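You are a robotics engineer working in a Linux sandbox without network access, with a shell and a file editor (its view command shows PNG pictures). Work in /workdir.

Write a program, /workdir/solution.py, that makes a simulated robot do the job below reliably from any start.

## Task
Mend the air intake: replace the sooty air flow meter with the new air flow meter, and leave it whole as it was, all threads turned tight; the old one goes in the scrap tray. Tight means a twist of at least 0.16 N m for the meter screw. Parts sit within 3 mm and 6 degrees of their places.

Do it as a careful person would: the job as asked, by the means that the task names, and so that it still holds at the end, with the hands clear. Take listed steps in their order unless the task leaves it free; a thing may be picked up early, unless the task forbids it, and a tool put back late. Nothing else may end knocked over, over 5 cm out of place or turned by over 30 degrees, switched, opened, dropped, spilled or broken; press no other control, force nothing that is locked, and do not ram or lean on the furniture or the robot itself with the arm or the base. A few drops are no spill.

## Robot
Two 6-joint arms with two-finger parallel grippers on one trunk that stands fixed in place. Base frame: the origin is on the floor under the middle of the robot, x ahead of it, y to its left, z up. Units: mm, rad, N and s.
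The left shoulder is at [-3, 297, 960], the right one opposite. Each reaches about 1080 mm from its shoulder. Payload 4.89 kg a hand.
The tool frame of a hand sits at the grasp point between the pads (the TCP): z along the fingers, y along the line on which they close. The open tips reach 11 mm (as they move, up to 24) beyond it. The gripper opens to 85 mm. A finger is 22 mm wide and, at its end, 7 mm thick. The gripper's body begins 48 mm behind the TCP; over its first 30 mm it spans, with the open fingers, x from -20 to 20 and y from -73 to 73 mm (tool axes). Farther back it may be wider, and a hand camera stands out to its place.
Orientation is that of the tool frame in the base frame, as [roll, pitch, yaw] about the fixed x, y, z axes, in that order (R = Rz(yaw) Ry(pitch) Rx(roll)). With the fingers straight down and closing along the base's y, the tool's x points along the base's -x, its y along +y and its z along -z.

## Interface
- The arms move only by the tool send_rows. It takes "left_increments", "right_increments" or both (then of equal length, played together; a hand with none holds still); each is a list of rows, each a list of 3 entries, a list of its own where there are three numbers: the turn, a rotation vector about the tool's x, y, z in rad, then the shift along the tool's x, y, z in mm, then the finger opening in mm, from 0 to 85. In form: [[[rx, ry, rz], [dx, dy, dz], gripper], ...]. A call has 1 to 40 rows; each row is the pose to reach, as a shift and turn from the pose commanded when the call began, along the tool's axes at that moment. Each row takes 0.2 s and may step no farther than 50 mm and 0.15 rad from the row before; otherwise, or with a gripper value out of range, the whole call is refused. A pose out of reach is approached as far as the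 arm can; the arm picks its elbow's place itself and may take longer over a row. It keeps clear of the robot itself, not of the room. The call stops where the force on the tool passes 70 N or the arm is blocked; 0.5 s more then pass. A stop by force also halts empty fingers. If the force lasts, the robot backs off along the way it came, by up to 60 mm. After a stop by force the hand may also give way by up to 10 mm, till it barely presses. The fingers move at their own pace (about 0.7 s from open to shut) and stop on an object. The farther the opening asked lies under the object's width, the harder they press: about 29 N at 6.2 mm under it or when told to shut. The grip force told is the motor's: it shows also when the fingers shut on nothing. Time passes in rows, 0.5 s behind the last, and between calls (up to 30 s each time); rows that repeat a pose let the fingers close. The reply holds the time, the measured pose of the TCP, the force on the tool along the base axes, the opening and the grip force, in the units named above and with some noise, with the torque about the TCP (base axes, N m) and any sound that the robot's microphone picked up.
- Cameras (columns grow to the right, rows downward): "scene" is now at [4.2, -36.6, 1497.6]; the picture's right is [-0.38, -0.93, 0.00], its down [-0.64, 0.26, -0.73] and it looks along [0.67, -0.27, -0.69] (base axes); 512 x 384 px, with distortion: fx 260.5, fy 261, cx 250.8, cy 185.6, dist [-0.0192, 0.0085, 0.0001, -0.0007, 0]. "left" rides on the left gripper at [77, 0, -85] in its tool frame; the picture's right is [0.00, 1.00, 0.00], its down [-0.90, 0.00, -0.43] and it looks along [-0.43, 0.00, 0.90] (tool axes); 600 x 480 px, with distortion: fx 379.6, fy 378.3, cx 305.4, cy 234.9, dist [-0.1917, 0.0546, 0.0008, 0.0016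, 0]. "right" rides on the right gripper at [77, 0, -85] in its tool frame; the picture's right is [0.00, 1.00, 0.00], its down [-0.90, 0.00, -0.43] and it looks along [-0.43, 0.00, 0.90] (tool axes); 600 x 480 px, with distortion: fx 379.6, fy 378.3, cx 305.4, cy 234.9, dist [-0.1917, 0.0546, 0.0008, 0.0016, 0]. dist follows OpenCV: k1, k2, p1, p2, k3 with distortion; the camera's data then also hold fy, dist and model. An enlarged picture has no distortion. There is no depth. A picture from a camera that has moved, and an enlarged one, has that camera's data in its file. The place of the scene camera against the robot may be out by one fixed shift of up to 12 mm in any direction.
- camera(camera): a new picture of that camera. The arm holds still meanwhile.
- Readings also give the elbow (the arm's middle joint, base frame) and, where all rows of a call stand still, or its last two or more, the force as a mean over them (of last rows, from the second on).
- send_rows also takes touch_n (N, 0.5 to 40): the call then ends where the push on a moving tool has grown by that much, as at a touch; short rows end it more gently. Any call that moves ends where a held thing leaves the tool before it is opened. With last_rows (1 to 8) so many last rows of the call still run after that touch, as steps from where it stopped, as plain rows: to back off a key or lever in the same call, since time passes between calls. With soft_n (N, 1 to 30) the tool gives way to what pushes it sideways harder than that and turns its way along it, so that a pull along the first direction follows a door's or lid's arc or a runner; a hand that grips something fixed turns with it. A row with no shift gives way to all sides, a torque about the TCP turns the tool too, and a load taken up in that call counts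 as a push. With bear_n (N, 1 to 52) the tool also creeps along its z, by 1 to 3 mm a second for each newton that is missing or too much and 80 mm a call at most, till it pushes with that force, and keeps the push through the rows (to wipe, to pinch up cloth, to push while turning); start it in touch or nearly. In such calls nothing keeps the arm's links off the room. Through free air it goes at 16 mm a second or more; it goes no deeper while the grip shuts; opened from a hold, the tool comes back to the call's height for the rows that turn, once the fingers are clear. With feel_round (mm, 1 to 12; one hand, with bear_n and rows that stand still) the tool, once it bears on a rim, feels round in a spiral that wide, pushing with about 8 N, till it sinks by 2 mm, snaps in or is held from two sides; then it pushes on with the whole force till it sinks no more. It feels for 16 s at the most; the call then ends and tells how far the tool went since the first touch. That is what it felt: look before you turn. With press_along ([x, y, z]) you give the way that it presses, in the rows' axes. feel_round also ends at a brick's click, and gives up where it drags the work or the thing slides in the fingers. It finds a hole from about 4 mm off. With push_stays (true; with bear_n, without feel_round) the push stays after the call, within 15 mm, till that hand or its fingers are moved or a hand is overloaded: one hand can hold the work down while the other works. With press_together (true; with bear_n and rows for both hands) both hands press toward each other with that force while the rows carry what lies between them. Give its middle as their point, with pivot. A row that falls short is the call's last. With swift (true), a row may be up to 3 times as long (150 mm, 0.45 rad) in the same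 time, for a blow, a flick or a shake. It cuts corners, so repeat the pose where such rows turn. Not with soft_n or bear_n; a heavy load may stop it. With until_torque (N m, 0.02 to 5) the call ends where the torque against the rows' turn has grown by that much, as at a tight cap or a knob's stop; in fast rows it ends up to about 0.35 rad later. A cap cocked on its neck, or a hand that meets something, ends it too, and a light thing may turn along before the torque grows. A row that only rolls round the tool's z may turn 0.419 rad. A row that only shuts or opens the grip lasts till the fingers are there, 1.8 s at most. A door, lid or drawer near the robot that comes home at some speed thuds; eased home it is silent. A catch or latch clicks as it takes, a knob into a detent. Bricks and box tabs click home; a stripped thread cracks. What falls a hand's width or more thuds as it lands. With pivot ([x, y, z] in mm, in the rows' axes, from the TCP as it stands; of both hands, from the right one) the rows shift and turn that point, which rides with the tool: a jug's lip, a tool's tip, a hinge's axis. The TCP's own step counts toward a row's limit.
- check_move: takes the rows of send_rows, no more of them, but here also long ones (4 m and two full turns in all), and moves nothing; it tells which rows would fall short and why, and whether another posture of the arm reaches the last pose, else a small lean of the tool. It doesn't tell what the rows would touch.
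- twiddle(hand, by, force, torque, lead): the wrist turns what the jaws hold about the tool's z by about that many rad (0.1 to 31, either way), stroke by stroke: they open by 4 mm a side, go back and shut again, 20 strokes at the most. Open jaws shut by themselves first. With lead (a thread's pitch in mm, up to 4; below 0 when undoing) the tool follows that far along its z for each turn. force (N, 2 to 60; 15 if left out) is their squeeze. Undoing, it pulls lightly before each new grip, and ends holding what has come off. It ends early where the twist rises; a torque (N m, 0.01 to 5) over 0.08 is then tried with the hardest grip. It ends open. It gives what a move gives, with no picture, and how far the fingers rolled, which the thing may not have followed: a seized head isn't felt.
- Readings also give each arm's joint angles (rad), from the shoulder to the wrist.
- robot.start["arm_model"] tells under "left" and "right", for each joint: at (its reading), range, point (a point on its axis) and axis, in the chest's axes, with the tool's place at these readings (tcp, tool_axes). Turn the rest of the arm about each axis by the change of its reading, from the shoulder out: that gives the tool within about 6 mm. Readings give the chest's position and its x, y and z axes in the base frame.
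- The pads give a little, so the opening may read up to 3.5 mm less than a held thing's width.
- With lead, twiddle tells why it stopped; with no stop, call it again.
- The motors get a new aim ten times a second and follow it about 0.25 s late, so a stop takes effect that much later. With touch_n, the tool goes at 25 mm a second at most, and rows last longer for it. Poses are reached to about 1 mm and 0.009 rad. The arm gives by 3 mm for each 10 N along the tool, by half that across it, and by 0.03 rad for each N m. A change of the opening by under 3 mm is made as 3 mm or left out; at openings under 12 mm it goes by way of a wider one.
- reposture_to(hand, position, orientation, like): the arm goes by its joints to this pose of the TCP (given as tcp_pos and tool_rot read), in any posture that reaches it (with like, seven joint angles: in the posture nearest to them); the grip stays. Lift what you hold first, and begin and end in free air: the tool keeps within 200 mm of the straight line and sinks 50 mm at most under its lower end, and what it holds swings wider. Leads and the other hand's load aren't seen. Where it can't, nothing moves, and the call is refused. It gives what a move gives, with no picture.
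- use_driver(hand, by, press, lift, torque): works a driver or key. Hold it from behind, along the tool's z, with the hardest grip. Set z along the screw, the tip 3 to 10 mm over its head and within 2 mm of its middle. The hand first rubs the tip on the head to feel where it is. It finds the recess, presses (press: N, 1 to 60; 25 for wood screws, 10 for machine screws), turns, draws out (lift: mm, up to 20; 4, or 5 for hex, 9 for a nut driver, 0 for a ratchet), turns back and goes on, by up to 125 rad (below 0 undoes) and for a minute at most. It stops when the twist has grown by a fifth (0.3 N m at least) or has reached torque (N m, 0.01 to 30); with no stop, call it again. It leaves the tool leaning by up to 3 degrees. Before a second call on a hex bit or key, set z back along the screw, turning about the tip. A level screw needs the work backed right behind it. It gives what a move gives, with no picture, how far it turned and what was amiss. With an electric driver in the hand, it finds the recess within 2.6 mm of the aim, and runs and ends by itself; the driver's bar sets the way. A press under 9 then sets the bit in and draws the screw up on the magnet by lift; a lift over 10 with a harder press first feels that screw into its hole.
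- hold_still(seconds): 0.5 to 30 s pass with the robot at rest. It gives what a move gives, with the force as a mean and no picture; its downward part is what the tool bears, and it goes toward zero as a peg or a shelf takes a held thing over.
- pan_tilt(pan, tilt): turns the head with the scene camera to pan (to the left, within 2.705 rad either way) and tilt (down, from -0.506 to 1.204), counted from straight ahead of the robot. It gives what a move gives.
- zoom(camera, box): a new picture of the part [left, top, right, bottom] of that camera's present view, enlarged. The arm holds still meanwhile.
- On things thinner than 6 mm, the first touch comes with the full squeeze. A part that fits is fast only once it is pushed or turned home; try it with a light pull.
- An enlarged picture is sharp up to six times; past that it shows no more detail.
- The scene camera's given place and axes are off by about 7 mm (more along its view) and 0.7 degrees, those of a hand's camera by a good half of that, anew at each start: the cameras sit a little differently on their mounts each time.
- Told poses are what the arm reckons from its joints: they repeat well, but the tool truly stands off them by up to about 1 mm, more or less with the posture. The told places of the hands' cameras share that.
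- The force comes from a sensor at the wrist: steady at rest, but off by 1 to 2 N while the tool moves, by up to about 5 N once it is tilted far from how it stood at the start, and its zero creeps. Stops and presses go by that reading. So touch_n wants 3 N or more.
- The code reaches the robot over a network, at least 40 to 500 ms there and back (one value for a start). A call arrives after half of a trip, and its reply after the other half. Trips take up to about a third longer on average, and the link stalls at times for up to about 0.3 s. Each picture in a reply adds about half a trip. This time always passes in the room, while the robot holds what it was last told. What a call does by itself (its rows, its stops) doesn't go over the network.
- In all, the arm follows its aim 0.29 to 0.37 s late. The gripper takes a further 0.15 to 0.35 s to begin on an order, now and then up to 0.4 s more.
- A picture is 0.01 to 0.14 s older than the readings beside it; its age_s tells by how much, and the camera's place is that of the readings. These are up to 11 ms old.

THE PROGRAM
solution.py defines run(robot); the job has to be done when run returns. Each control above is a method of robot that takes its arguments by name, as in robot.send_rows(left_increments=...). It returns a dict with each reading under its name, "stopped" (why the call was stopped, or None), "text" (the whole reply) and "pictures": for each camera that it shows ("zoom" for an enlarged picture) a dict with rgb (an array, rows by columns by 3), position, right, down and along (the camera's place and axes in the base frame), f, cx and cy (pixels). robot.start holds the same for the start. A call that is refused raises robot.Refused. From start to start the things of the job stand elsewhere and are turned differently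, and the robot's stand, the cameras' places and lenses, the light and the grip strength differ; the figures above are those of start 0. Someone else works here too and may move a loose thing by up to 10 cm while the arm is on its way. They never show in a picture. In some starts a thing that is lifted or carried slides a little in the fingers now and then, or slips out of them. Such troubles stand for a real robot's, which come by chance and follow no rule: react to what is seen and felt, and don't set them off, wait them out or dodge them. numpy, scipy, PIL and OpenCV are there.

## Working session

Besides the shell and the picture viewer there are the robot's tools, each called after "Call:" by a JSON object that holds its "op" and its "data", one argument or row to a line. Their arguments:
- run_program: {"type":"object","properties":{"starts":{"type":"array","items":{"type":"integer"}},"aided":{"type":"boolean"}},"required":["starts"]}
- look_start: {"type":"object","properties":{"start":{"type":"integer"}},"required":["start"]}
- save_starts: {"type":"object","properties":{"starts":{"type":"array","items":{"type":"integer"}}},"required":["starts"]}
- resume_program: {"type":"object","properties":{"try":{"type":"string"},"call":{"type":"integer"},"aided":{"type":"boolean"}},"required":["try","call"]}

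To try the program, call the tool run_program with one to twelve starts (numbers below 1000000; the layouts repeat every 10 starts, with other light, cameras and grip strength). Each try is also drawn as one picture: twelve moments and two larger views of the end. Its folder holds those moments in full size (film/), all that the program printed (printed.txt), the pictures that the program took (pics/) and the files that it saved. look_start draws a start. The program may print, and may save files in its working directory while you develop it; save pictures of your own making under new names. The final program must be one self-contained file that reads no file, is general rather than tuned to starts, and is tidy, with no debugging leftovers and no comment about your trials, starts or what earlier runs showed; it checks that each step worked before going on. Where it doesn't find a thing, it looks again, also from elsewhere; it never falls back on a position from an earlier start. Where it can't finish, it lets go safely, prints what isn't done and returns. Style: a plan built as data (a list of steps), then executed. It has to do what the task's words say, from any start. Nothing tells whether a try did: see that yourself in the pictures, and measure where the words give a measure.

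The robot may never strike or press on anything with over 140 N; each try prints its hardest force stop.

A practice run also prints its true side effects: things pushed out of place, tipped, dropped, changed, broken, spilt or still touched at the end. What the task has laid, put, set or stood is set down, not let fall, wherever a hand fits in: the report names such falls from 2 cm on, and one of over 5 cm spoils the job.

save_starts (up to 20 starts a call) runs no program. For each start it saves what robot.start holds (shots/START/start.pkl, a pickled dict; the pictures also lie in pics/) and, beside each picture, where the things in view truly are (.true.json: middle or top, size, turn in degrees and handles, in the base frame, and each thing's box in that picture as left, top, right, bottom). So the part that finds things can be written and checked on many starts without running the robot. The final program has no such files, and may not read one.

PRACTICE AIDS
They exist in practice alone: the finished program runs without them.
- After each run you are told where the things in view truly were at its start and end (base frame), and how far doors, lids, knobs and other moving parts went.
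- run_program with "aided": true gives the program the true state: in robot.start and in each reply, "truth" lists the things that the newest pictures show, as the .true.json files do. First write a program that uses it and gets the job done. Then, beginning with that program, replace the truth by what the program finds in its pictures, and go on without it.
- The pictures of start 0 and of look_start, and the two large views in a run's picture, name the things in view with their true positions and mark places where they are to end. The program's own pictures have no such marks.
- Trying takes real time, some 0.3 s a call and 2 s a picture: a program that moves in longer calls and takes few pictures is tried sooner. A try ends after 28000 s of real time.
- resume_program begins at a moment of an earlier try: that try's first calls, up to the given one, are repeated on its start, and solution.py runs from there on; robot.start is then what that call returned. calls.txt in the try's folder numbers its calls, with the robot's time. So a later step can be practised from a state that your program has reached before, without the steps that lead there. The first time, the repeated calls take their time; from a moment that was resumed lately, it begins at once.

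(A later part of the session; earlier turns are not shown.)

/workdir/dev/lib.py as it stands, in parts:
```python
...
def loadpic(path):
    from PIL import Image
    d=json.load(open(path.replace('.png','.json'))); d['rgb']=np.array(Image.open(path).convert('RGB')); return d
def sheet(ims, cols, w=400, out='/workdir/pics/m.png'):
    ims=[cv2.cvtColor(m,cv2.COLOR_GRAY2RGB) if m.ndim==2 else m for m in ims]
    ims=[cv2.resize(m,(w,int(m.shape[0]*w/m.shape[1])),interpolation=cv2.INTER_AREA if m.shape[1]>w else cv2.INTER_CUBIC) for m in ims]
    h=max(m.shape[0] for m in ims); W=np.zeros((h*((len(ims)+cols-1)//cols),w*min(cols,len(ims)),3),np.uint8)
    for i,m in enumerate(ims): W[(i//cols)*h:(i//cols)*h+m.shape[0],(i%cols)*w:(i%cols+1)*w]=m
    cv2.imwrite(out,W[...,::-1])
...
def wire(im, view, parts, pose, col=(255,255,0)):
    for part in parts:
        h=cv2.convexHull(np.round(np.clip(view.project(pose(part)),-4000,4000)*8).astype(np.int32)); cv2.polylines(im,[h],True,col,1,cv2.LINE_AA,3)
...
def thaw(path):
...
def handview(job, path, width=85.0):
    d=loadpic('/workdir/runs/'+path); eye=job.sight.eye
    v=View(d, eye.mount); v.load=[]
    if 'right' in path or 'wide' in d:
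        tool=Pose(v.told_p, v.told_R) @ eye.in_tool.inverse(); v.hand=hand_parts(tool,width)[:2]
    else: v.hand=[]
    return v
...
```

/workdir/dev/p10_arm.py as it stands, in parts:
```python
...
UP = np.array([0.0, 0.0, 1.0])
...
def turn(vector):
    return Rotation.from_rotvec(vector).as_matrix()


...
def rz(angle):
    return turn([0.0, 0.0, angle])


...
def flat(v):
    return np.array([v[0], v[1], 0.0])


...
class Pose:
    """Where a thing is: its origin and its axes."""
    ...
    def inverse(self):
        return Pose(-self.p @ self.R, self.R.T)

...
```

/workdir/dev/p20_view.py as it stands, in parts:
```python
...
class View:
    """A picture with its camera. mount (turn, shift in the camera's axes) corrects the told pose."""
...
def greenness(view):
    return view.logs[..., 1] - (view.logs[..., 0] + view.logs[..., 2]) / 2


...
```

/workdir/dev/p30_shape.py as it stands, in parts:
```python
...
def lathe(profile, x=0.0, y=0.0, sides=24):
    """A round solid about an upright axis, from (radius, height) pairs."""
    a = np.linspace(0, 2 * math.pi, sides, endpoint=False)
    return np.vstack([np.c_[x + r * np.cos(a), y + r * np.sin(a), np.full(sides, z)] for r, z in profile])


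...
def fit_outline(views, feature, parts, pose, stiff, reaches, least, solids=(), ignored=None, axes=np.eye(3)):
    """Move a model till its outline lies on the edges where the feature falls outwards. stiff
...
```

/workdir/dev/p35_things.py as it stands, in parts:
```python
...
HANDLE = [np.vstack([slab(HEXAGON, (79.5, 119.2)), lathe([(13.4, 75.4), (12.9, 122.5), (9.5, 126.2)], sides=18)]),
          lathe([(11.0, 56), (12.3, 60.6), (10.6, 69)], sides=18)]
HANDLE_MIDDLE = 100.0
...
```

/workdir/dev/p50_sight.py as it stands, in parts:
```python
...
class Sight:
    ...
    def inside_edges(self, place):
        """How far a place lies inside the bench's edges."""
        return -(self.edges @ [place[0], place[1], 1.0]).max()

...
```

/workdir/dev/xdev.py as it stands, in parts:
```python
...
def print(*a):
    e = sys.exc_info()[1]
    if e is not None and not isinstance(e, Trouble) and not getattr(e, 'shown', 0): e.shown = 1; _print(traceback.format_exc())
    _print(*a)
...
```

View /workdir/pics/m.png

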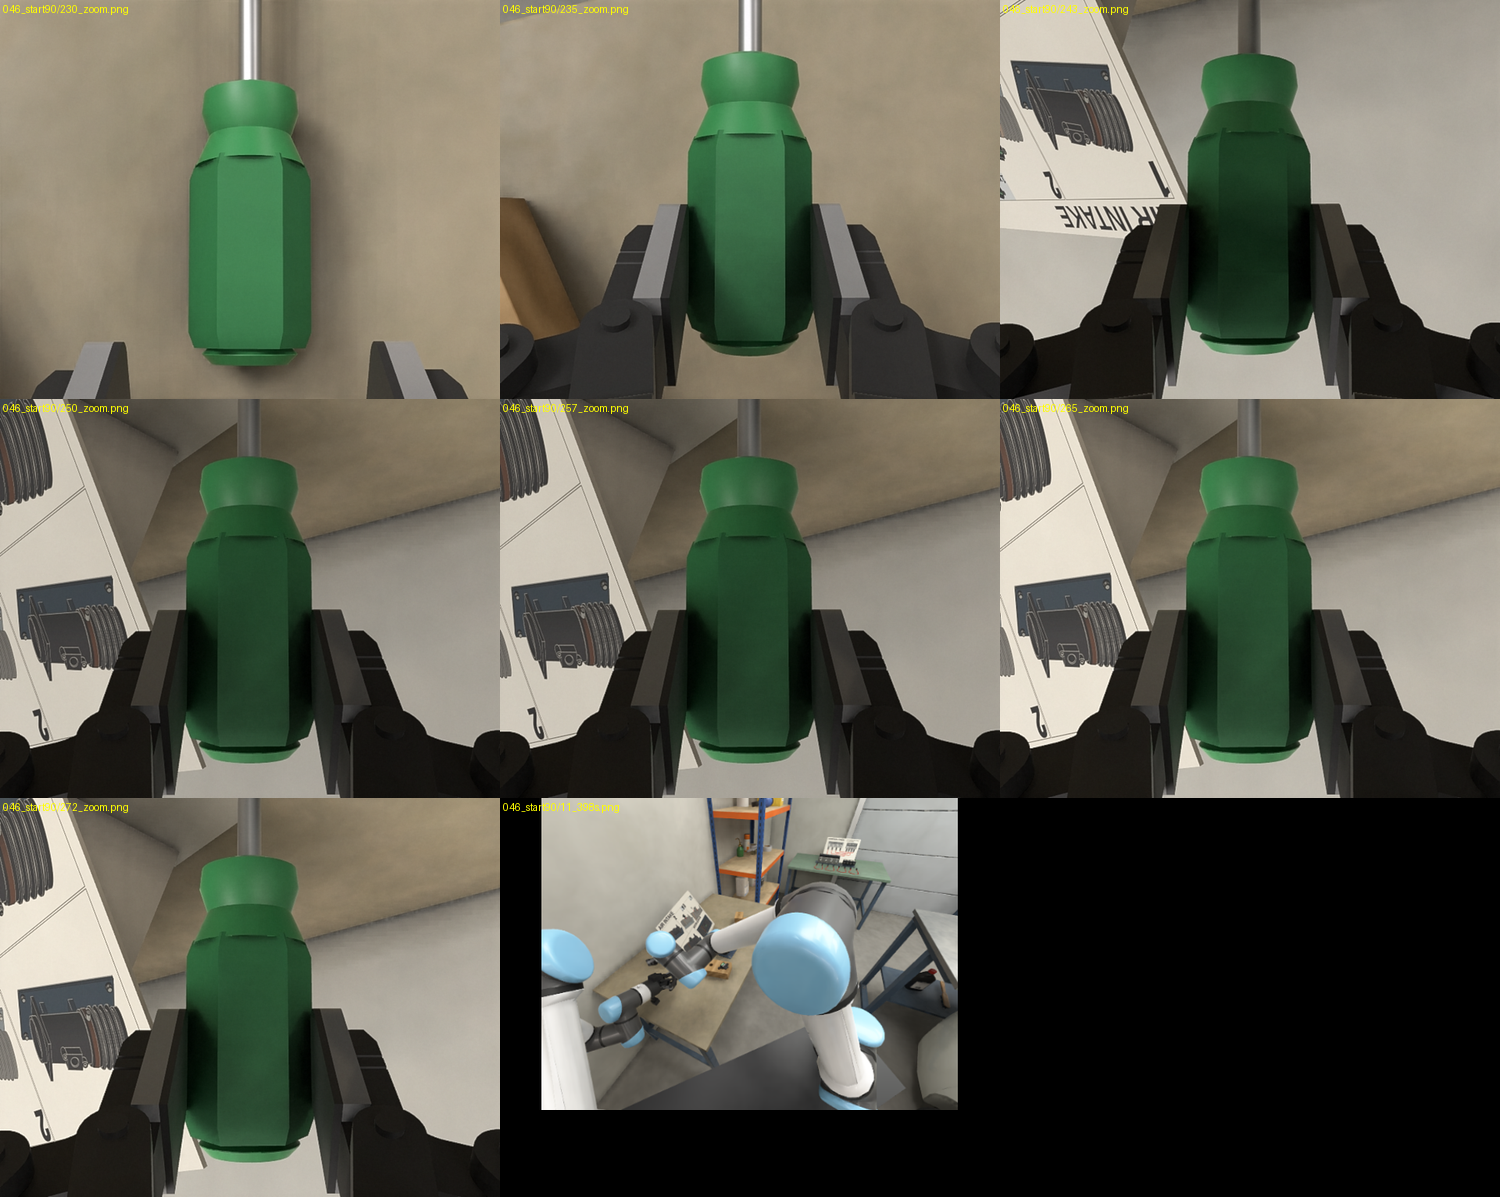

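```bash
cd /workdir/dev; f() { grep -v "check_move\|shares\|stop:\|\.\.\.\.\." ../runs/046_start$1/printed.txt | cut -c1-${4:-190} | sed -n $2,$3p; }; f 98 1 50; echo; grep -v "check_move\|shares\|stop:\|\.\.\.\.\." ../runs/046_start92/printed.txt | cut -c1-170 | grep -A22 "==== 6"; grep check_move ../runs/046_start97/printed.txt | tail -3 | cut -c1-400
```

```text
[   0    0.0] ==== 0 look over the bench
[   6    3.9] survey [] -> None {'left arm': P([0. 0. 0.] y0.0 t0.0), 'bench': P([659.86  -7.47 737.68] y0.0 t0.0), 'stand': P([659.86  -7.47 737.68] y129.8 t0.0), 'intake': P([ 801.04 -244.
[   6    3.9] ==== 1 calibrate the hand's camera
[  27   30.1] calibrate [] -> None mount [ 0.21 -0.34 -0.19] [ 3.56  3.73 -3.97] {'left arm': P([0. 0. 0.] y0.0 t0.0), 'bench': P([655.68 -33.06 740.31] y0.0 t0.0), 'stand': P([655.68 -33.06
[  27   30.1] ==== 2 find the old meter in the intake
[  33   40.9]   see_screw [P([ 806.37 -266.13  835.31] y-45.0 t0.0), 0, 20.00] -> [ 799.77 -247.97  845.33]  
[  39   48.1]   see_screw [P([ 806.37 -266.13  835.31] y-45.0 t0.0), 1, 20.00] -> [ 823.13 -293.82  845.94]  
[  40   48.1] find_seat [] -> [[ 799.77 -247.97  845.33], [ 823.13 -293.82  845.94]]  
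[  40   48.1] ==== 3 stand the new meter in the meter stand
[  52   61.6]   find_loose [new meter] -> P([628.74  14.68 789.65] y152.6 t5.9)  cpu 2.8
[  52   61.6] find_near [new meter] -> P([628.74  14.68 789.65] y152.6 t5.9)  cpu 2.8
[  52   61.6] choose_grasp  -> G(w28.0 z[ 0. -0. -1.] y[1. 0. 0.])  cpu 4.5
[  55   73.0]   still_there [new meter] -> True  
[  56   76.3]   feel [P([626.91  17.33 820.99] y-117.6 t174.1), 6.00, 5.00] -> -0.19 r p=[626.2  18.2 820.7] f=[-0.3  0.1  0.8] m=[ 0.   -0.01  0.01] w=42.4 q5=-0.59 
[  57   78.2]   grip [0.00] -> 28.10 r p=[626.2  18.3 820.9] f=[-0.5  0.5  1. ] m=[-0.04 -0.02  0.01] w=28.1 q5=-0.59 
[  57   78.2] take [new meter, G(w28.0 z[ 0. -0. -1.] y[1. 0. 0.])] -> None  
[  58   82.4] feel [P([626.6   17.74 905.91] y-117.6 t174.1), 15.00, 5.00] -> -0.09 r p=[626.5  17.3 906. ] f=[-0.1  0.5  0. ] m=[-0.06 -0.01 -0.01] w=28.1 q5=-0.59 
[  58   82.4] place_for_load  -> P([628.26 -56.39 790.31] y120.0 t0.0)  
[  61   84.5] still_stands [stand] -> True  
[  62   91.3] feel [P([628.66 -56.16 813.64] y-150.0 t180.0), 5.00, 2.50] -> 12.96 r p=[628.9 -56.4 826.6] f=[-0.1  0.7  1.6] m=[-0.1   0.03 -0.01] w=28.1 q5=-0.15 
stand the new meter in the meter stand: the new meter met something on its way down
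[  64   96.5]   feel [P([628.9 -56.4 886.6] y-149.9 t179.9), 35.00, 5.00] -> 0.10 r p=[628.7 -56.8 886.5] f=[ 0.2  0.2 -0.2] m=[-0.03  0.02 -0.01] w=28.1 q5=-0.15 
[  64   96.5] recover [] -> None  
[  64   96.5]   place_for_load  -> None  
[  64   96.5]   place_for_load  -> None  
[  64   96.5]   place_for_load  -> None  
[  64   96.5] lay_handier RAISED there is no room to lay the new meter down
stand the new meter in the meter stand: there is no room to lay the new meter down
[  65   98.7] recover [] -> None  
[  65   98.7]   place_for_load  -> None  
[  65   98.7]   place_for_load  -> None  
[  65   98.7]   place_for_load  -> None  
[  65   98.7] lay_handier RAISED there is no room to lay the new meter down
stand the new meter in the meter stand: there is no room to lay the new meter down
[  66  100.9] recover [] -> None  
[  66  100.9]   place_for_load  -> None  
[  66  100.9]   place_for_load  -> None  
[  66  100.9]   place_for_load  -> None  
[  66  100.9] lay_handier RAISED there is no room to lay the new meter down
stand the new meter in the meter stand: there is no room to lay the new meter down
[  67  103.1] recover [] -> None  
[  67  103.1]   place_for_load  -> None  
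[  67  103.1]   place_for_load  -> None  
[  67  103.1]   place_for_load  -> None  
[  67  103.1] lay_handier RAISED there is no room to lay the new meter down
stand the new meter in the meter stand: there is no room to lay the new meter down
[  68  105.3] recover [] -> None  
[  68  105.3]   place_for_load  -> None  
[  68  105.3]   place_for_load  -> None  
[  68  105.3]   place_for_load  -> None  

[  91  147.8] ==== 6 fetch the driver
[ 100  158.8] find_loose [driver] -> P([1068.02 -260.59  744.91] y13.9 t0.2)  cpu 2.5
[ 100  158.8] choose_grasp  -> G(w27.0 z[ 0.5  -0.   -0.87] y[0. 1. 0.])  
[ 103  164.4]   still_there [driver] -> True  
[ 104  167.9]   feel [P([1063.13 -261.56  851.64] y-166.0 t150.2), 6.00, 5.00] -> -0.25 r p=[1062.9 -261.8  851.2] f=[0.5 1.2 0.7] m=[-0.15  0.1  -0.05] w=41.8 q5=-0.22 
[ 105  169.5]   grip [0.00] -> 26.60 r p=[1062.7 -261.   851.7] f=[0.7 0.9 2.4] m=[-0.1   0.04 -0.07] w=26.6 q5=-0.22 
[ 105  169.5] take [driver, G(w27.0 z[ 0.5  -0.   -0.87] y[0. 1. 0.])] -> None  
[ 106  173.8] feel [P([1062.98 -261.46  936.57] y-165.8 t150.2), 15.00, 5.00] -> 0.67 r p=[1063.2 -261.4  935.9] f=[ 0.7  1.  -0.5] m=[-0.1   0.1  -0.05] w=26.6 q5=-0.22 
[ 107  173.8] see_handle [] -> P([48.5  -0.14 95.72] y-179.9 t150.2)  
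[ 107  173.8]   place_for_load  -> P([661.83 233.79 805.06] y45.0 t0.0)  
[ 110  180.1]   see_handle [] -> P([48.32  0.32 96.08] y179.9 t150.4)  
[ 113  185.1]   feel [P([657.89 229.86 912.21] y-135.0 t150.0), 6.00, 5.00] -> 0.30 r p=[658.1 229.3 912.5] f=[-0.5  0.9 -0.2] m=[-0.11 -0.06 -0.06] w=26.6 q5=-0.11 
[ 114  186.9]   grip [0.00] -> 5.80 l p=[656.9 238.3 846.2] f=[ 0.1  3.9 -1. ] m=[-0.6  -0.42 -0.2 ] w=5.8 q5=-0.61 
[ 115  188.4]     grip [40.60] -> 40.70 r p=[658.8 229.8 912.3] f=[-0.5  0.5  0. ] m=[-0.05 -0.09 -0.03] w=40.7 q5=-0.11 
[ 116  190.2]   let_go [] -> None  
[ 116  190.2] pass_driver [None] -> True  
[ 116  190.2] ==== 7 undo the first screw
[ 177  207.6] find_near [driver] -> P([660.98 232.17 804.87] y45.8 t0.3)  cpu 2.4
[ 177  207.6] choose_grasp RAISED the hand cannot get at the driver
undo the first screw: the hand cannot get at the driver
[ 178  210.0] recover [] -> None  
[ 239  228.8] find_near [driver] -> P([661.01 232.28 804.57] y46.3 t0.3)  cpu 2.1
[ 239  228.8] choose_grasp RAISED the hand cannot get at the driver
```

```bash
cd /workdir/dev; grep -v "check_move\|stop:\|\.\.\.\.\." ../runs/046_start99/printed.txt | cut -c1-170 | grep -A110 "==== 11" | grep -v "grip \|recover\|choose_grasp RAISED"
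```

```text
[ 473  967.4] ==== 11 lay the old meter in the scrap tray
[ 476  971.9]   find_standing [tray] -> P([ 905.92 -482.81  740.2 ] y116.7 t0.0)  
[ 477  971.9] tray_holds_meter [] -> False  
[ 477  971.9] choose_grasp  -> G(w28.0 z[ 0.    0.71 -0.71] y[-1.  0.  0.])  
[ 480  981.0]   feel [P([ 804.63 -277.15  867.6 ] y-135.1 t135.0), 6.00, 5.00] -> 0.36 r p=[ 804.5 -278.   867.4] f=[ 2.2 -2.8  2.8] m=[0.04 0.45 0.33] w=41.6 q5=-0.80 
[ 481  983.2] take [old meter, G(w28.0 z[ 0.    0.71 -0.71] y[-1.  0.  0.])] -> None  
[ 482  987.8]      SOUND: heard: pop
[ 482  987.8] feel [P([ 804.6  -277.32  952.49] y-135.0 t135.0), 30.00, 5.00] -> 0.39 r p=[ 805.2 -277.9  952.1] f=[ 1.9 -2.2  1.9] m=[0.01 0.39 0.26] w=28.1 q5=-0.80 
[ 482  987.8] place_for_load  -> P([ 901.09 -473.45  767.12] y30.0 t68.3)  
[ 484  992.1]    SOUND: heard: thud
lay the old meter in the scrap tray: the old meter slipped out of the fingers
[ 489  998.9]   find_standing [tray] -> P([ 906.16 -483.39  740.2 ] y116.7 t0.0)  
[ 490  998.9] tray_holds_meter [] -> False  
[ 746 1418.0]   find_loose RAISED the old meter is not to be found
[ 746 1418.0]        shares [0.1, 0.1, 0.22, 0.15, 0.17, 0.14, 0.0, 0.0, 0.0, 0.0, 0.0, 0.0, 0.17, 0.2, 0.2, 0.2, 0.2, 0.17, 0.0, 0.0, 0.0, 0.0, 0.0, 0.0, 0.0, 0.0, 0.0, 
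[ 746 1418.0] find_near RAISED the old meter is not to be found
[ 746 1418.0]      shares [0.1, 0.1, 0.22, 0.15, 0.17, 0.14, 0.0, 0.0, 0.0, 0.0, 0.0, 0.0, 0.17, 0.2, 0.2, 0.2, 0.2, 0.17, 0.0, 0.0, 0.0, 0.0, 0.0, 0.0, 0.0, 0.0, 0.0, 0.
lay the old meter in the scrap tray: the old meter is not to be found
[ 750 1425.3]   find_standing [tray] -> P([ 907.29 -480.95  740.2 ] y116.6 t0.0)  
[ 751 1425.3] tray_holds_meter [] -> False  
[ 984 1812.1]   find_loose RAISED the old meter is not to be found
[ 984 1812.1]        shares [0.03, 0.05, 0.03, 0.03, 0.02, 0.02, 0.11, 0.11, 0.2, 0.15, 0.2, 0.17, 0.0, 0.0, 0.0, 0.0, 0.0, 0.0, 0.1, 0.12, 0.16, 0.15, 0.17, 0.13, 0.0, 0
[ 984 1812.1] find_near RAISED the old meter is not to be found
[ 984 1812.1]      shares [0.03, 0.05, 0.03, 0.03, 0.02, 0.02, 0.11, 0.11, 0.2, 0.15, 0.2, 0.17, 0.0, 0.0, 0.0, 0.0, 0.0, 0.0, 0.1, 0.12, 0.16, 0.15, 0.17, 0.13, 0.0, 0.0
lay the old meter in the scrap tray: the old meter is not to be found
[ 988 1819.3]   find_standing [tray] -> P([ 907.5  -481.05  740.2 ] y116.5 t0.0)  
[ 989 1819.3] tray_holds_meter [] -> False  
[1033 1891.7]   find_loose [old meter] -> P([ 988.69 -297.77  759.08] y-95.2 t179.8)  cpu 9.4
[1033 1891.7]        shares [0.12, 0.08, 0.2, 0.17, 0.16, 0.16, 0.0, 0.0, 0.0, 0.0, 0.0, 0.0, 0.63, 0.2, 0.17, 0.2, 0.27, 0.2]
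[1033 1891.7] find_near [old meter] -> P([ 988.69 -297.77  759.08] y-95.2 t179.8)  cpu 9.4
[1033 1891.7]      shares [0.12, 0.08, 0.2, 0.17, 0.16, 0.16, 0.0, 0.0, 0.0, 0.0, 0.0, 0.0, 0.63, 0.2, 0.17, 0.2, 0.27, 0.2]
[1033 1891.7]   choose_push [old meter] -> [P([ 991.24 -323.54  790.29] y-132.4 t157.1), P([ 966.74 -281.11  790.29] y-132.4 t157.1)]  
[1036 1904.4]   feel [P([ 991.24 -323.54  790.29] y-132.4 t157.1), 6.00, 5.00] -> 0.41 r p=[ 991.4 -323.3  790.7] f=[ 1.1 -1.2  1.2] m=[0.08 0.24 0.08] w=0.0 q5=-0.92 
[1037 1908.2]   feel [P([ 966.74 -281.11  790.29] y-132.4 t157.1), 8.00, 4.00] -> -0.21 r p=[ 966.5 -281.   790.5] f=[ 1.5 -1.6  1.4] m=[0.12 0.25 0.11] w=0.0 q5=-0.87 
[1040 1914.2] nudge [old meter] -> None  
lay the old meter in the scrap tray: the hand cannot get at the old meter
[1044 1920.2]   find_standing [tray] -> P([ 906.15 -483.33  740.2 ] y116.7 t0.0)  
[1045 1920.2] tray_holds_meter [] -> False  
[1060 1947.8]   find_loose [old meter] -> P([ 970.66 -255.83  758.46] y-90.7 t179.7)  cpu 3.0
[1060 1947.8]        shares [0.64, 0.32, 0.23, 0.2, 0.2, 0.27]
[1060 1947.8] find_near [old meter] -> P([ 970.66 -255.83  758.46] y-90.7 t179.7)  cpu 3.3
[1060 1947.8]      shares [0.64, 0.32, 0.23, 0.2, 0.2, 0.27]
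[1060 1947.8]   choose_push [old meter] -> [P([ 987.45 -298.1   771.62] y150.1 t157.1), P([ 962.95 -255.67  771.62] y150.1 t157.1)]  
[1063 1960.9]   feel [P([ 987.45 -298.1   771.62] y150.1 t157.1), 6.00, 5.00] -> -0.02 r p=[ 987.4 -298.   771.6] f=[1.6 0.  0.7] m=[-0.01  0.28 -0.04] w=0.0 q5=0.53 
[1064 1964.6]   feel [P([ 962.95 -255.67  771.62] y150.1 t157.1), 8.00, 4.00] -> 0.07 r p=[ 963.2 -255.6  771.7] f=[1.9 1.1 1. ] m=[-0.13  0.3  -0.1 ] w=0.0 q5=0.58 
[1067 1969.7] nudge [old meter] -> None  
lay the old meter in the scrap tray: the hand cannot get at the old meter
[1071 1975.5]   find_standing [tray] -> P([ 907.42 -480.97  740.2 ] y116.5 t0.0)  
[1072 1975.5] tray_holds_meter [] -> False  
[1078 1987.7] find_near [old meter] -> P([ 946.27 -218.37  758.96] y-84.4 t179.7)  
[1078 1987.7]      shares [0.6]
[1078 1987.7]   choose_push [old meter] -> [P([ 962.93 -244.88  788.47] y152.7 t134.2), P([ 928.28 -210.23  788.47] y152.7 t134.2)]  cpu 1.3
[1081 2001.1]   feel [P([ 962.93 -244.88  788.47] y152.7 t134.2), 6.00, 5.00] -> 9.83 r p=[ 962.9 -244.7  798.3] f=[ 2.9 -0.2  1.6] m=[ 0.02  0.44 -0.14] w=0.0 q5=0.47 
[1083 2005.1] nudge [old meter] -> None  cpu 1.4
lay the old meter in the scrap tray: the hand cannot get at the old meter
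[1087 2011.1]   find_standing [tray] -> P([ 907.42 -481.17  740.2 ] y116.5 t0.0)  
[1088 2011.1] tray_holds_meter [] -> False  
[1103 2034.3]   find_loose [old meter] -> P([ 946.33 -218.19  758.66] y-84.4 t179.8)  cpu 3.3
[1103 2034.3]        shares [0.65, 0.22, 0.25, 0.23, 0.19, 0.2]
[1103 2034.3] find_near [old meter] -> P([ 946.33 -218.19  758.66] y-84.4 t179.8)  cpu 3.6
[1103 2034.3]      shares [0.65, 0.22, 0.25, 0.23, 0.19, 0.2]
[1103 2034.3]   choose_push [old meter] -> [P([ 967.45 -254.77  771.85] y106.9 t157.1), P([ 942.95 -212.33  771.85] y106.9 t157.1)]  cpu 1.4
[1106 2047.7]   feel [P([ 967.45 -254.77  771.85] y106.9 t157.1), 6.00, 5.00] -> 0.05 r p=[ 967.2 -255.1  771.9] f=[ 0.4  0.9 -1. ] m=[-0.17  0.03 -0.01] w=0.0 q5=1.39 
[1107 2051.3]   feel [P([ 942.95 -212.33  771.85] y106.9 t157.1), 8.00, 4.00] -> 0.63 r p=[ 943.4 -212.8  772.2] f=[ 0.3  0.9 -1.3] m=[-0.23  0.   -0.01] w=0.0 q5=1.46 
[1110 2056.4] nudge [old meter] -> None  cpu 1.5
lay the old meter in the scrap tray: the hand cannot get at the old meter
[1114 2062.4]   find_standing [tray] -> P([ 907.53 -481.14  740.2 ] y116.5 t0.0)  
[1115 2062.4] tray_holds_meter [] -> False  
[1121 2074.7] find_near [old meter] -> P([ 923.34 -179.    758.86] y-82.0 t179.7)  
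[1121 2074.7]      shares [0.61]
[1121 2074.7]   choose_push [old meter] -> [P([ 956.06 -200.62  772.06] y155.5 t157.1), P([ 913.63 -176.12  772.06] y155.5 t157.1)]  
[1124 2087.2]   feel [P([ 956.06 -200.62  772.06] y155.5 t157.1), 6.00, 5.00] -> -0.35 r p=[ 956.  -201.1  771.7] f=[1.6 0.3 0.6] m=[-0.05  0.26 -0.03] w=0.0 q5=0.54 
[1125 2090.8]   feel [P([ 913.63 -176.12  772.06] y155.5 t157.1), 8.00, 4.00] -> 0.09 r p=[ 913.8 -176.   772. ] f=[2.2 0.  0.9] m=[-0.04  0.29 -0.04] w=0.0 q5=0.58 
[1128 2095.9] nudge [old meter] -> None  
lay the old meter in the scrap tray: the hand cannot get at the old meter
[1132 2102.4]   find_standing [tray] -> P([ 907.53 -481.02  740.2 ] y116.6 t0.0)  
[1133 2102.4] tray_holds_meter [] -> False  
[1139 2114.8] find_near [old meter] -> P([ 884.3  -157.54  758.71] y-77.6 t179.7)  
[1139 2114.8]      shares [0.58]
[1139 2114.8]   choose_push [old meter] -> [P([ 917.49 -193.5   769.48] y-162.3 t180.0), P([ 882.84 -158.85  769.48] y-162.3 t180.0)]  
[1142 2126.4]   feel [P([ 917.49 -193.5   769.48] y-162.3 t180.0), 6.00, 5.00] -> -0.28 r p=[ 917.5 -193.5  769.2] f=[ 0.   0.2 -0.5] m=[-0.05  0.01  0.03] w=0.0 q5=-0.20
[1143 2130.1]   feel [P([ 882.84 -158.85  769.48] y-162.3 t180.0), 8.00, 4.00] -> 0.08 r p=[ 883.2 -158.6  769.7] f=[-0.1  0.1 -1.1] m=[-0.03  0.    0.  ] w=0.0 q5=-0.16 
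[1146 2135.2] nudge [old meter] -> None  
```

```bash
cd /workdir/dev; cat plan_view.py; grep -n "def choose_depot" -A22 old2/p62_driver.py; cat > t39.py <<'EOF'
from lib import *
for k in range(10):
    for run in (f'043_start8{k}', f'046_start9{k}'):
        try: job=thaw(f'{run}/state6.pkl')
        except FileNotFoundError: continue
        d=job.depot
        n=sum('check_move' in l for l in open(f'/workdir/runs/{run}/printed.txt'))
        ie = job.sight.inside_edges(d.p) if getattr(job.sight,'edges',None) is not None else -1
        print(run, d, 'reach', round(np.linalg.norm(flat(d.p-job.right.base))), 'inside', round(ie), 'rejections', n, 'left q', job.left.q)
EOF
python3 t39.py
```

```text
from lib import *
def plan_img(job, extra=()):
    im=np.full((700,700,3),255,np.uint8)
    def px(p): p=np.atleast_2d(p); return np.c_[(450-p[:,1])*0.55+30, (1400-p[:,0])*0.55].astype(np.int32)
    for q in px(job.sight.bare): cv2.circle(im,tuple(int(x) for x in q),2,(225,215,190),-1)
    g=level_grid(np.array([800,-100,740.]),800,10).reshape(-1,3); e=(g[:,:2]@job.sight.edges[:,:2].T+job.sight.edges[:,2]).max(1)
    for q in px(g[np.abs(e)<5]): cv2.circle(im,tuple(int(x) for x in q),1,(0,0,0),-1)
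    for n,s in job.room.things.items():
        if n=='bench': continue
        for part in s.parts: cv2.polylines(im,[cv2.convexHull(px(part))],True,(200,0,0) if n!='left arm' else (0,0,200),1)
    if job.depot: cv2.circle(im,tuple(int(x) for x in px(job.depot.p)[0]),5,(0,150,0),-1)
    for p,c in extra: cv2.circle(im,tuple(int(x) for x in px(p)[0]),4,c,-1)
    return im
if __name__=='__main__':
    sheet([plan_img(thaw(f'043_start{s}/state6.pkl')) for s in range(80,90)],4,380)
    for s in range(80,90):
        j=thaw(f'043_start{s}/state6.pkl'); print(s,j.depot,(j.sight.edges@[*j.depot.p[:2],1]).max())
4:    def choose_depot(self):
5-        """Choose where the left hand is to hold the driver by its blade: over bare bench beside the work."""
6-        left, stand = self.left, self.room["stand"].p
7-        aside = stand + 240.0 * unit(flat(stand - self.room["intake"].p))
8-        options = []
9-        for spot in [s for s in self.sight.free_spots(70.0, aside) if np.linalg.norm(s - stand) > 215.0][:12]:
10-            for yaw in np.radians([-45, -60, -75, -90, -30]):
11-                depot, axes = Pose(spot + 65.0 * UP, rz(yaw - math.pi / 2)), facing(yaw, math.radians(65))
12-                tool = Pose(depot(37.0 * UP) - 8.0 * axes[:, 2], axes)
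13-                q = left.chain.posture(tool)
14-                if q is not None and self.room.clearance(left, tool, 40.0, ("left arm",)) > 18.0 \
15-                        and self.right.chain.posture(Pose(depot(180.0 * UP), facing(0.0))) is not None:
16-                    slack = np.minimum(q - left.chain.range[:, 0], left.chain.range[:, 1] - q).min()
17-                    options.append((np.linalg.norm(spot - aside) / 300.0 - min(slack, 0.45), depot, tool))
18-        if not options:
19-            raise Trouble("there is no room to pass the driver from hand to hand")
20-        _, self.depot, self.left_post = min(options, key=lambda option: option[0])
21-
22-    def move_left(self, goal, opening=40.0):
23-        self.room.remove("left arm")
24-        try:
25-            self.room.travel(self.left, goal, opening)
26-        finally:
043_start80 P([425.054  31.007 805.284] y-180.0 t0.0) reach 580 inside 125 rejections 0 left q [ 0.077  0.557  2.449  3.17   0.449 -1.388]
046_start90 P([595.053 100.229 804.794] y-135.0 t0.0) reach 746 inside 196 rejections 0 left q [ 0.068  0.801  2.272  4.081  0.937 -0.361]
043_start81 P([522.653 130.198 806.183] y-180.0 t0.0) reach 719 inside 126 rejections 0 left q [-0.155  0.471  2.253  2.412  0.464 -1.915]
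046_start91 P([642.351 159.434 805.317] y-135.0 t0.0) reach 821 inside 190 rejections 209 left q [-0.082  0.798  2.218  3.953  0.81  -0.469]
043_start82 P([642.023 213.41  805.955] y-135.0 t0.0) reach 860 inside 148 rejections 269 left q [-0.211  0.771  2.265  3.89   0.709 -0.583]
046_start92 P([661.827 233.792 805.058] y-135.0 t0.0) reach 889 inside 156 rejections 540 left q [-0.246  0.775  2.222  3.826  0.684 -0.616]
043_start83 P([473.693 101.987 805.751] y-180.0 t0.0) reach 666 inside 113 rejections 0 left q [-0.105  0.447  2.379  2.602  0.45  -1.817]
046_start93 P([663.232 153.082 804.955] y-135.0 t0.0) reach 832 inside 212 rejections 0 left q [-0.061  0.81   2.154  3.918  0.829 -0.445]
043_start84 P([481.266  85.961 805.272] y-180.0 t0.0) reach 659 inside 127 rejections 12 left q [-0.063  0.483  2.354  2.7    0.442 -1.719]
046_start94 P([630.53  135.36  805.047] y-135.0 t0.0) reach 796 inside 205 rejections 204 left q [-0.024  0.803  2.224  4.004  0.86  -0.417]
043_start85 P([445.772  49.87  805.572] y-180.0 t0.0) reach 608 inside 134 rejections 0 left q [ 0.023  0.52   2.419  2.986  0.443 -1.517]
046_start95 P([596.077 110.9   805.204] y-135.0 t0.0) reach 754 inside 191 rejections 235 left q [ 0.04   0.803  2.283  4.089  0.909 -0.37 ]
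043_start86 P([445.917  49.58  806.608] y-180.0 t0.0) reach 608 inside 134 rejections 0 left q [ 0.024  0.517  2.419  2.981  0.443 -1.52 ]
046_start96 P([614.965 119.916 805.112] y-135.0 t0.0) reach 774 inside 198 rejections 201 left q [ 0.012  0.803  2.248  4.04   0.885 -0.396]
043_start87 P([555.947 136.254 805.353] y-150.0 t0.0) reach 745 inside 148 rejections 55 left q [-0.126  0.724  2.393  3.798  0.585 -0.799]
046_start97 P([705.414 186.952 805.639] y-135.0 t0.0) reach 886 inside 212 rejections 0 left q [-0.127  0.819  2.066  3.791  0.773 -0.517]
043_start88 P([525.153 167.026 804.476] y-180.0 t0.0) reach 749 inside 106 rejections 0 left q [-0.237  0.447  2.243  2.232  0.494 -2.08 ]
043_start89 P([446.057  50.734 806.139] y-180.0 t0.0) reach 609 inside 120 rejections 0 left q [ 0.023  0.517  2.419  2.972  0.44  -1.524]
046_start99 P([666.076 110.569 805.198] y-135.0 t0.0) reach 805 inside 240 rejections 0 left q [ 0.035  0.829  2.1    3.929  0.908 -0.377]
```

```bash
cd /workdir/dev; cat > t40.py <<'EOF'
from lib import *
job=thaw('046_start90/state6.pkl')
ims=[]
for f,p,t in (('235_zoom.png',(89.35,0.08,69.68),119.3),('243_zoom.png',(89.35,0.08,69.68),119.3),('243_zoom.png',(68.09,0.19,97.54),140.5)):
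    v=handview(job,'046_start90/pics/'+f); 
    d=loadpic('/workdir/runs/046_start90/pics/'+f); print(d.keys(), d['f'], d['cx'], d['cy'])
    g=greenness(v); ims.append(np.clip(g*300+60,0,255).astype(np.uint8))
    print(np.percentile(g,[1,10,50,90,99]))
sheet(ims,3,500)
EOF
python3 t40.py; sed -n 200,212p ../runs/046_start90/calls.txt | cut -c1-200
```

```text
dict_keys(['position', 'right', 'down', 'along', 'f', 'cx', 'cy', 'age_s', 'rgb']) 650.8 293.5 188.5
[-0.008  0.002  0.041  0.479  0.581]
dict_keys(['position', 'right', 'down', 'along', 'f', 'cx', 'cy', 'age_s', 'rgb']) 650.8 293.5 188.5
[-0.007  0.013  0.019  0.509  0.587]
dict_keys(['position', 'right', 'down', 'along', 'f', 'cx', 'cy', 'age_s', 'rgb']) 650.8 293.5 188.5
[-0.007  0.013  0.019  0.509  0.587]
200 347.5 s send_rows
201 347.8 s zoom
202 348.3 s check_move
203 352.7 s send_rows
204 352.9 s check_move
205 355.7 s send_rows
206 356.0 s check_move
207 361.1 s send_rows
208 361.4 s zoom
209 362.0 s check_move
210 363.5 s send_rows
211 365.5 s send_rows
212 367.8 s hold_still
```

View /workdir/pics/m.png

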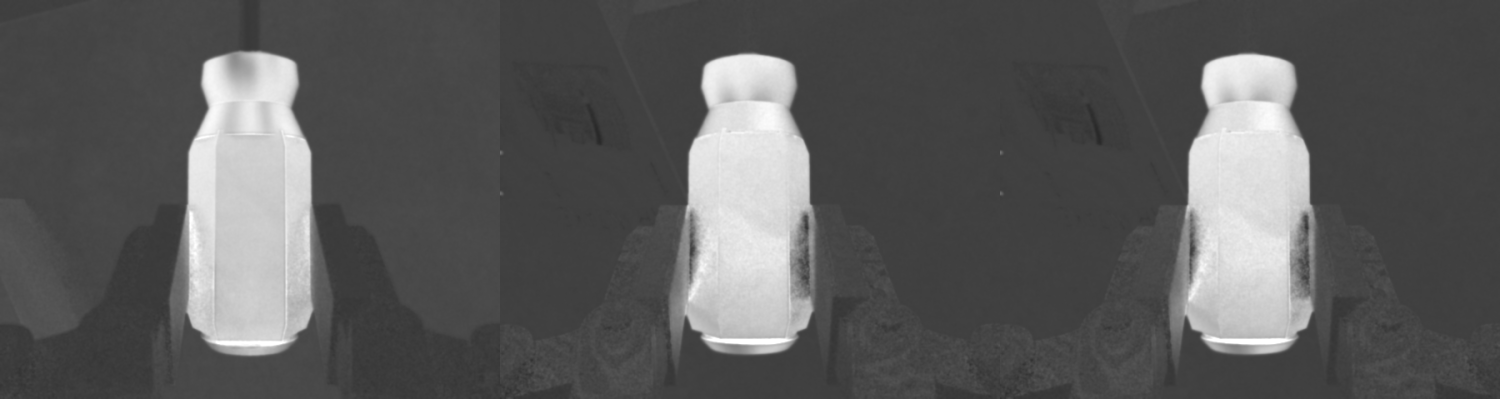

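```bash
cd /workdir/dev; cat > t40.py <<'EOF'
from lib import *
job=thaw('046_start90/state6.pkl'); eye=job.sight.eye
def zoomview(path):
    d=loadpic('/workdir/runs/'+path); v=View(d,eye.mount)
    # tool frame from the camera position and the wide camera's axes is not in a zoom; find it from the axes
    return v,d
v,d=zoomview('046_start90/pics/243_zoom.png')
print(np.array(d['along']), eye.in_tool.R, eye.in_tool.p)
tool=Pose(v.told_p,v.told_R)@eye.in_tool.inverse(); print(tool)
NEW=HANDLE+[lathe([(10.0,69),(13.4,75.4)],sides=18)]
middle=Pose(HANDLE_MIDDLE*UP)
ims=[]
for H in (HANDLE,NEW):
  parts=[middle.inverse()(p) for p in H]
  for t in (105,110,115,120,125,130,135,140):
    lean=math.radians(180-t)
    R=np.diag([-1.,1,-1]); R=turn([0,lean,0])@R@rz(math.radians(60))
    best=None
    for x,z in itertools.product((-4,2,8),(14,20,26)):
        g=tool@Pose([x,0,z],R)
        f=fit_outline([v],greenness,parts,g,[0.01,0,0.01,6,0.5,6],(6,4,3,2,1,0.6),0.05,axes=tool.R)
        if best is None or f[1]>best[1]: best=f
    print(t, (tool.inverse()@best[0]).p, round(best[1],2), (tool.inverse()@best[0]@middle.inverse()).p)
    if t in (120,140):
        im=v.rgb.copy(); wire(im,v,parts,best[0]); ims.append(im)
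sheet(ims,4,400)
EOF
python3 t40.py
```

```text
[ 0.963  0.258 -0.081] [[ 0.    -0.903 -0.429]
 [ 1.     0.001 -0.001]
 [ 0.001 -0.429  0.903]] [ 76.7    -0.187 -85.2  ]
P([ 578.948   96.088 1000.979] y-164.7 t120.1)
105 [ 0.976 -0.189 20.851] 0.32 [97.566  0.429 46.733]
110 [-1.266 -0.276 27.008] 0.36 [92.703 -0.017 61.21 ]
115 [-1.583 -0.295 27.21 ] 0.39 [89.047  0.103 69.471]
120 [-0.445 -0.278 22.987] 0.46 [86.157  0.052 72.986]
125 [ 0.129 -0.162 22.172] 0.47 [82.044 -0.131 79.529]
130 [ 0.68  -0.17  23.896] 0.44 [77.284  0.099 88.174]
135 [ 5.093  0.364 18.846] 0.41 [75.804  0.055 89.555]
140 [ 5.891  0.56  18.809] 0.52 [70.171  0.152 95.412]
105 [-0.427 -0.254 25.589] 0.37 [96.164  0.235 51.471]
110 [-1.14  -0.179 26.71 ] 0.44 [92.83  -0.049 60.912]
115 [-0.589 -0.265 23.265] 0.53 [90.042 -0.022 65.527]
120 [-0.446 -0.292 22.956] 0.57 [86.156  0.066 72.956]
125 [ 0.214 -0.149 22.096] 0.52 [82.129 -0.153 79.453]
130 [ 0.887 -0.159 23.707] 0.42 [77.491  0.089 87.986]
135 [ 3.464  0.182 20.395] 0.41 [74.174 -0.342 91.103]
140 [ 5.212  0.451 19.467] 0.49 [69.491 -0.298 96.068]
```

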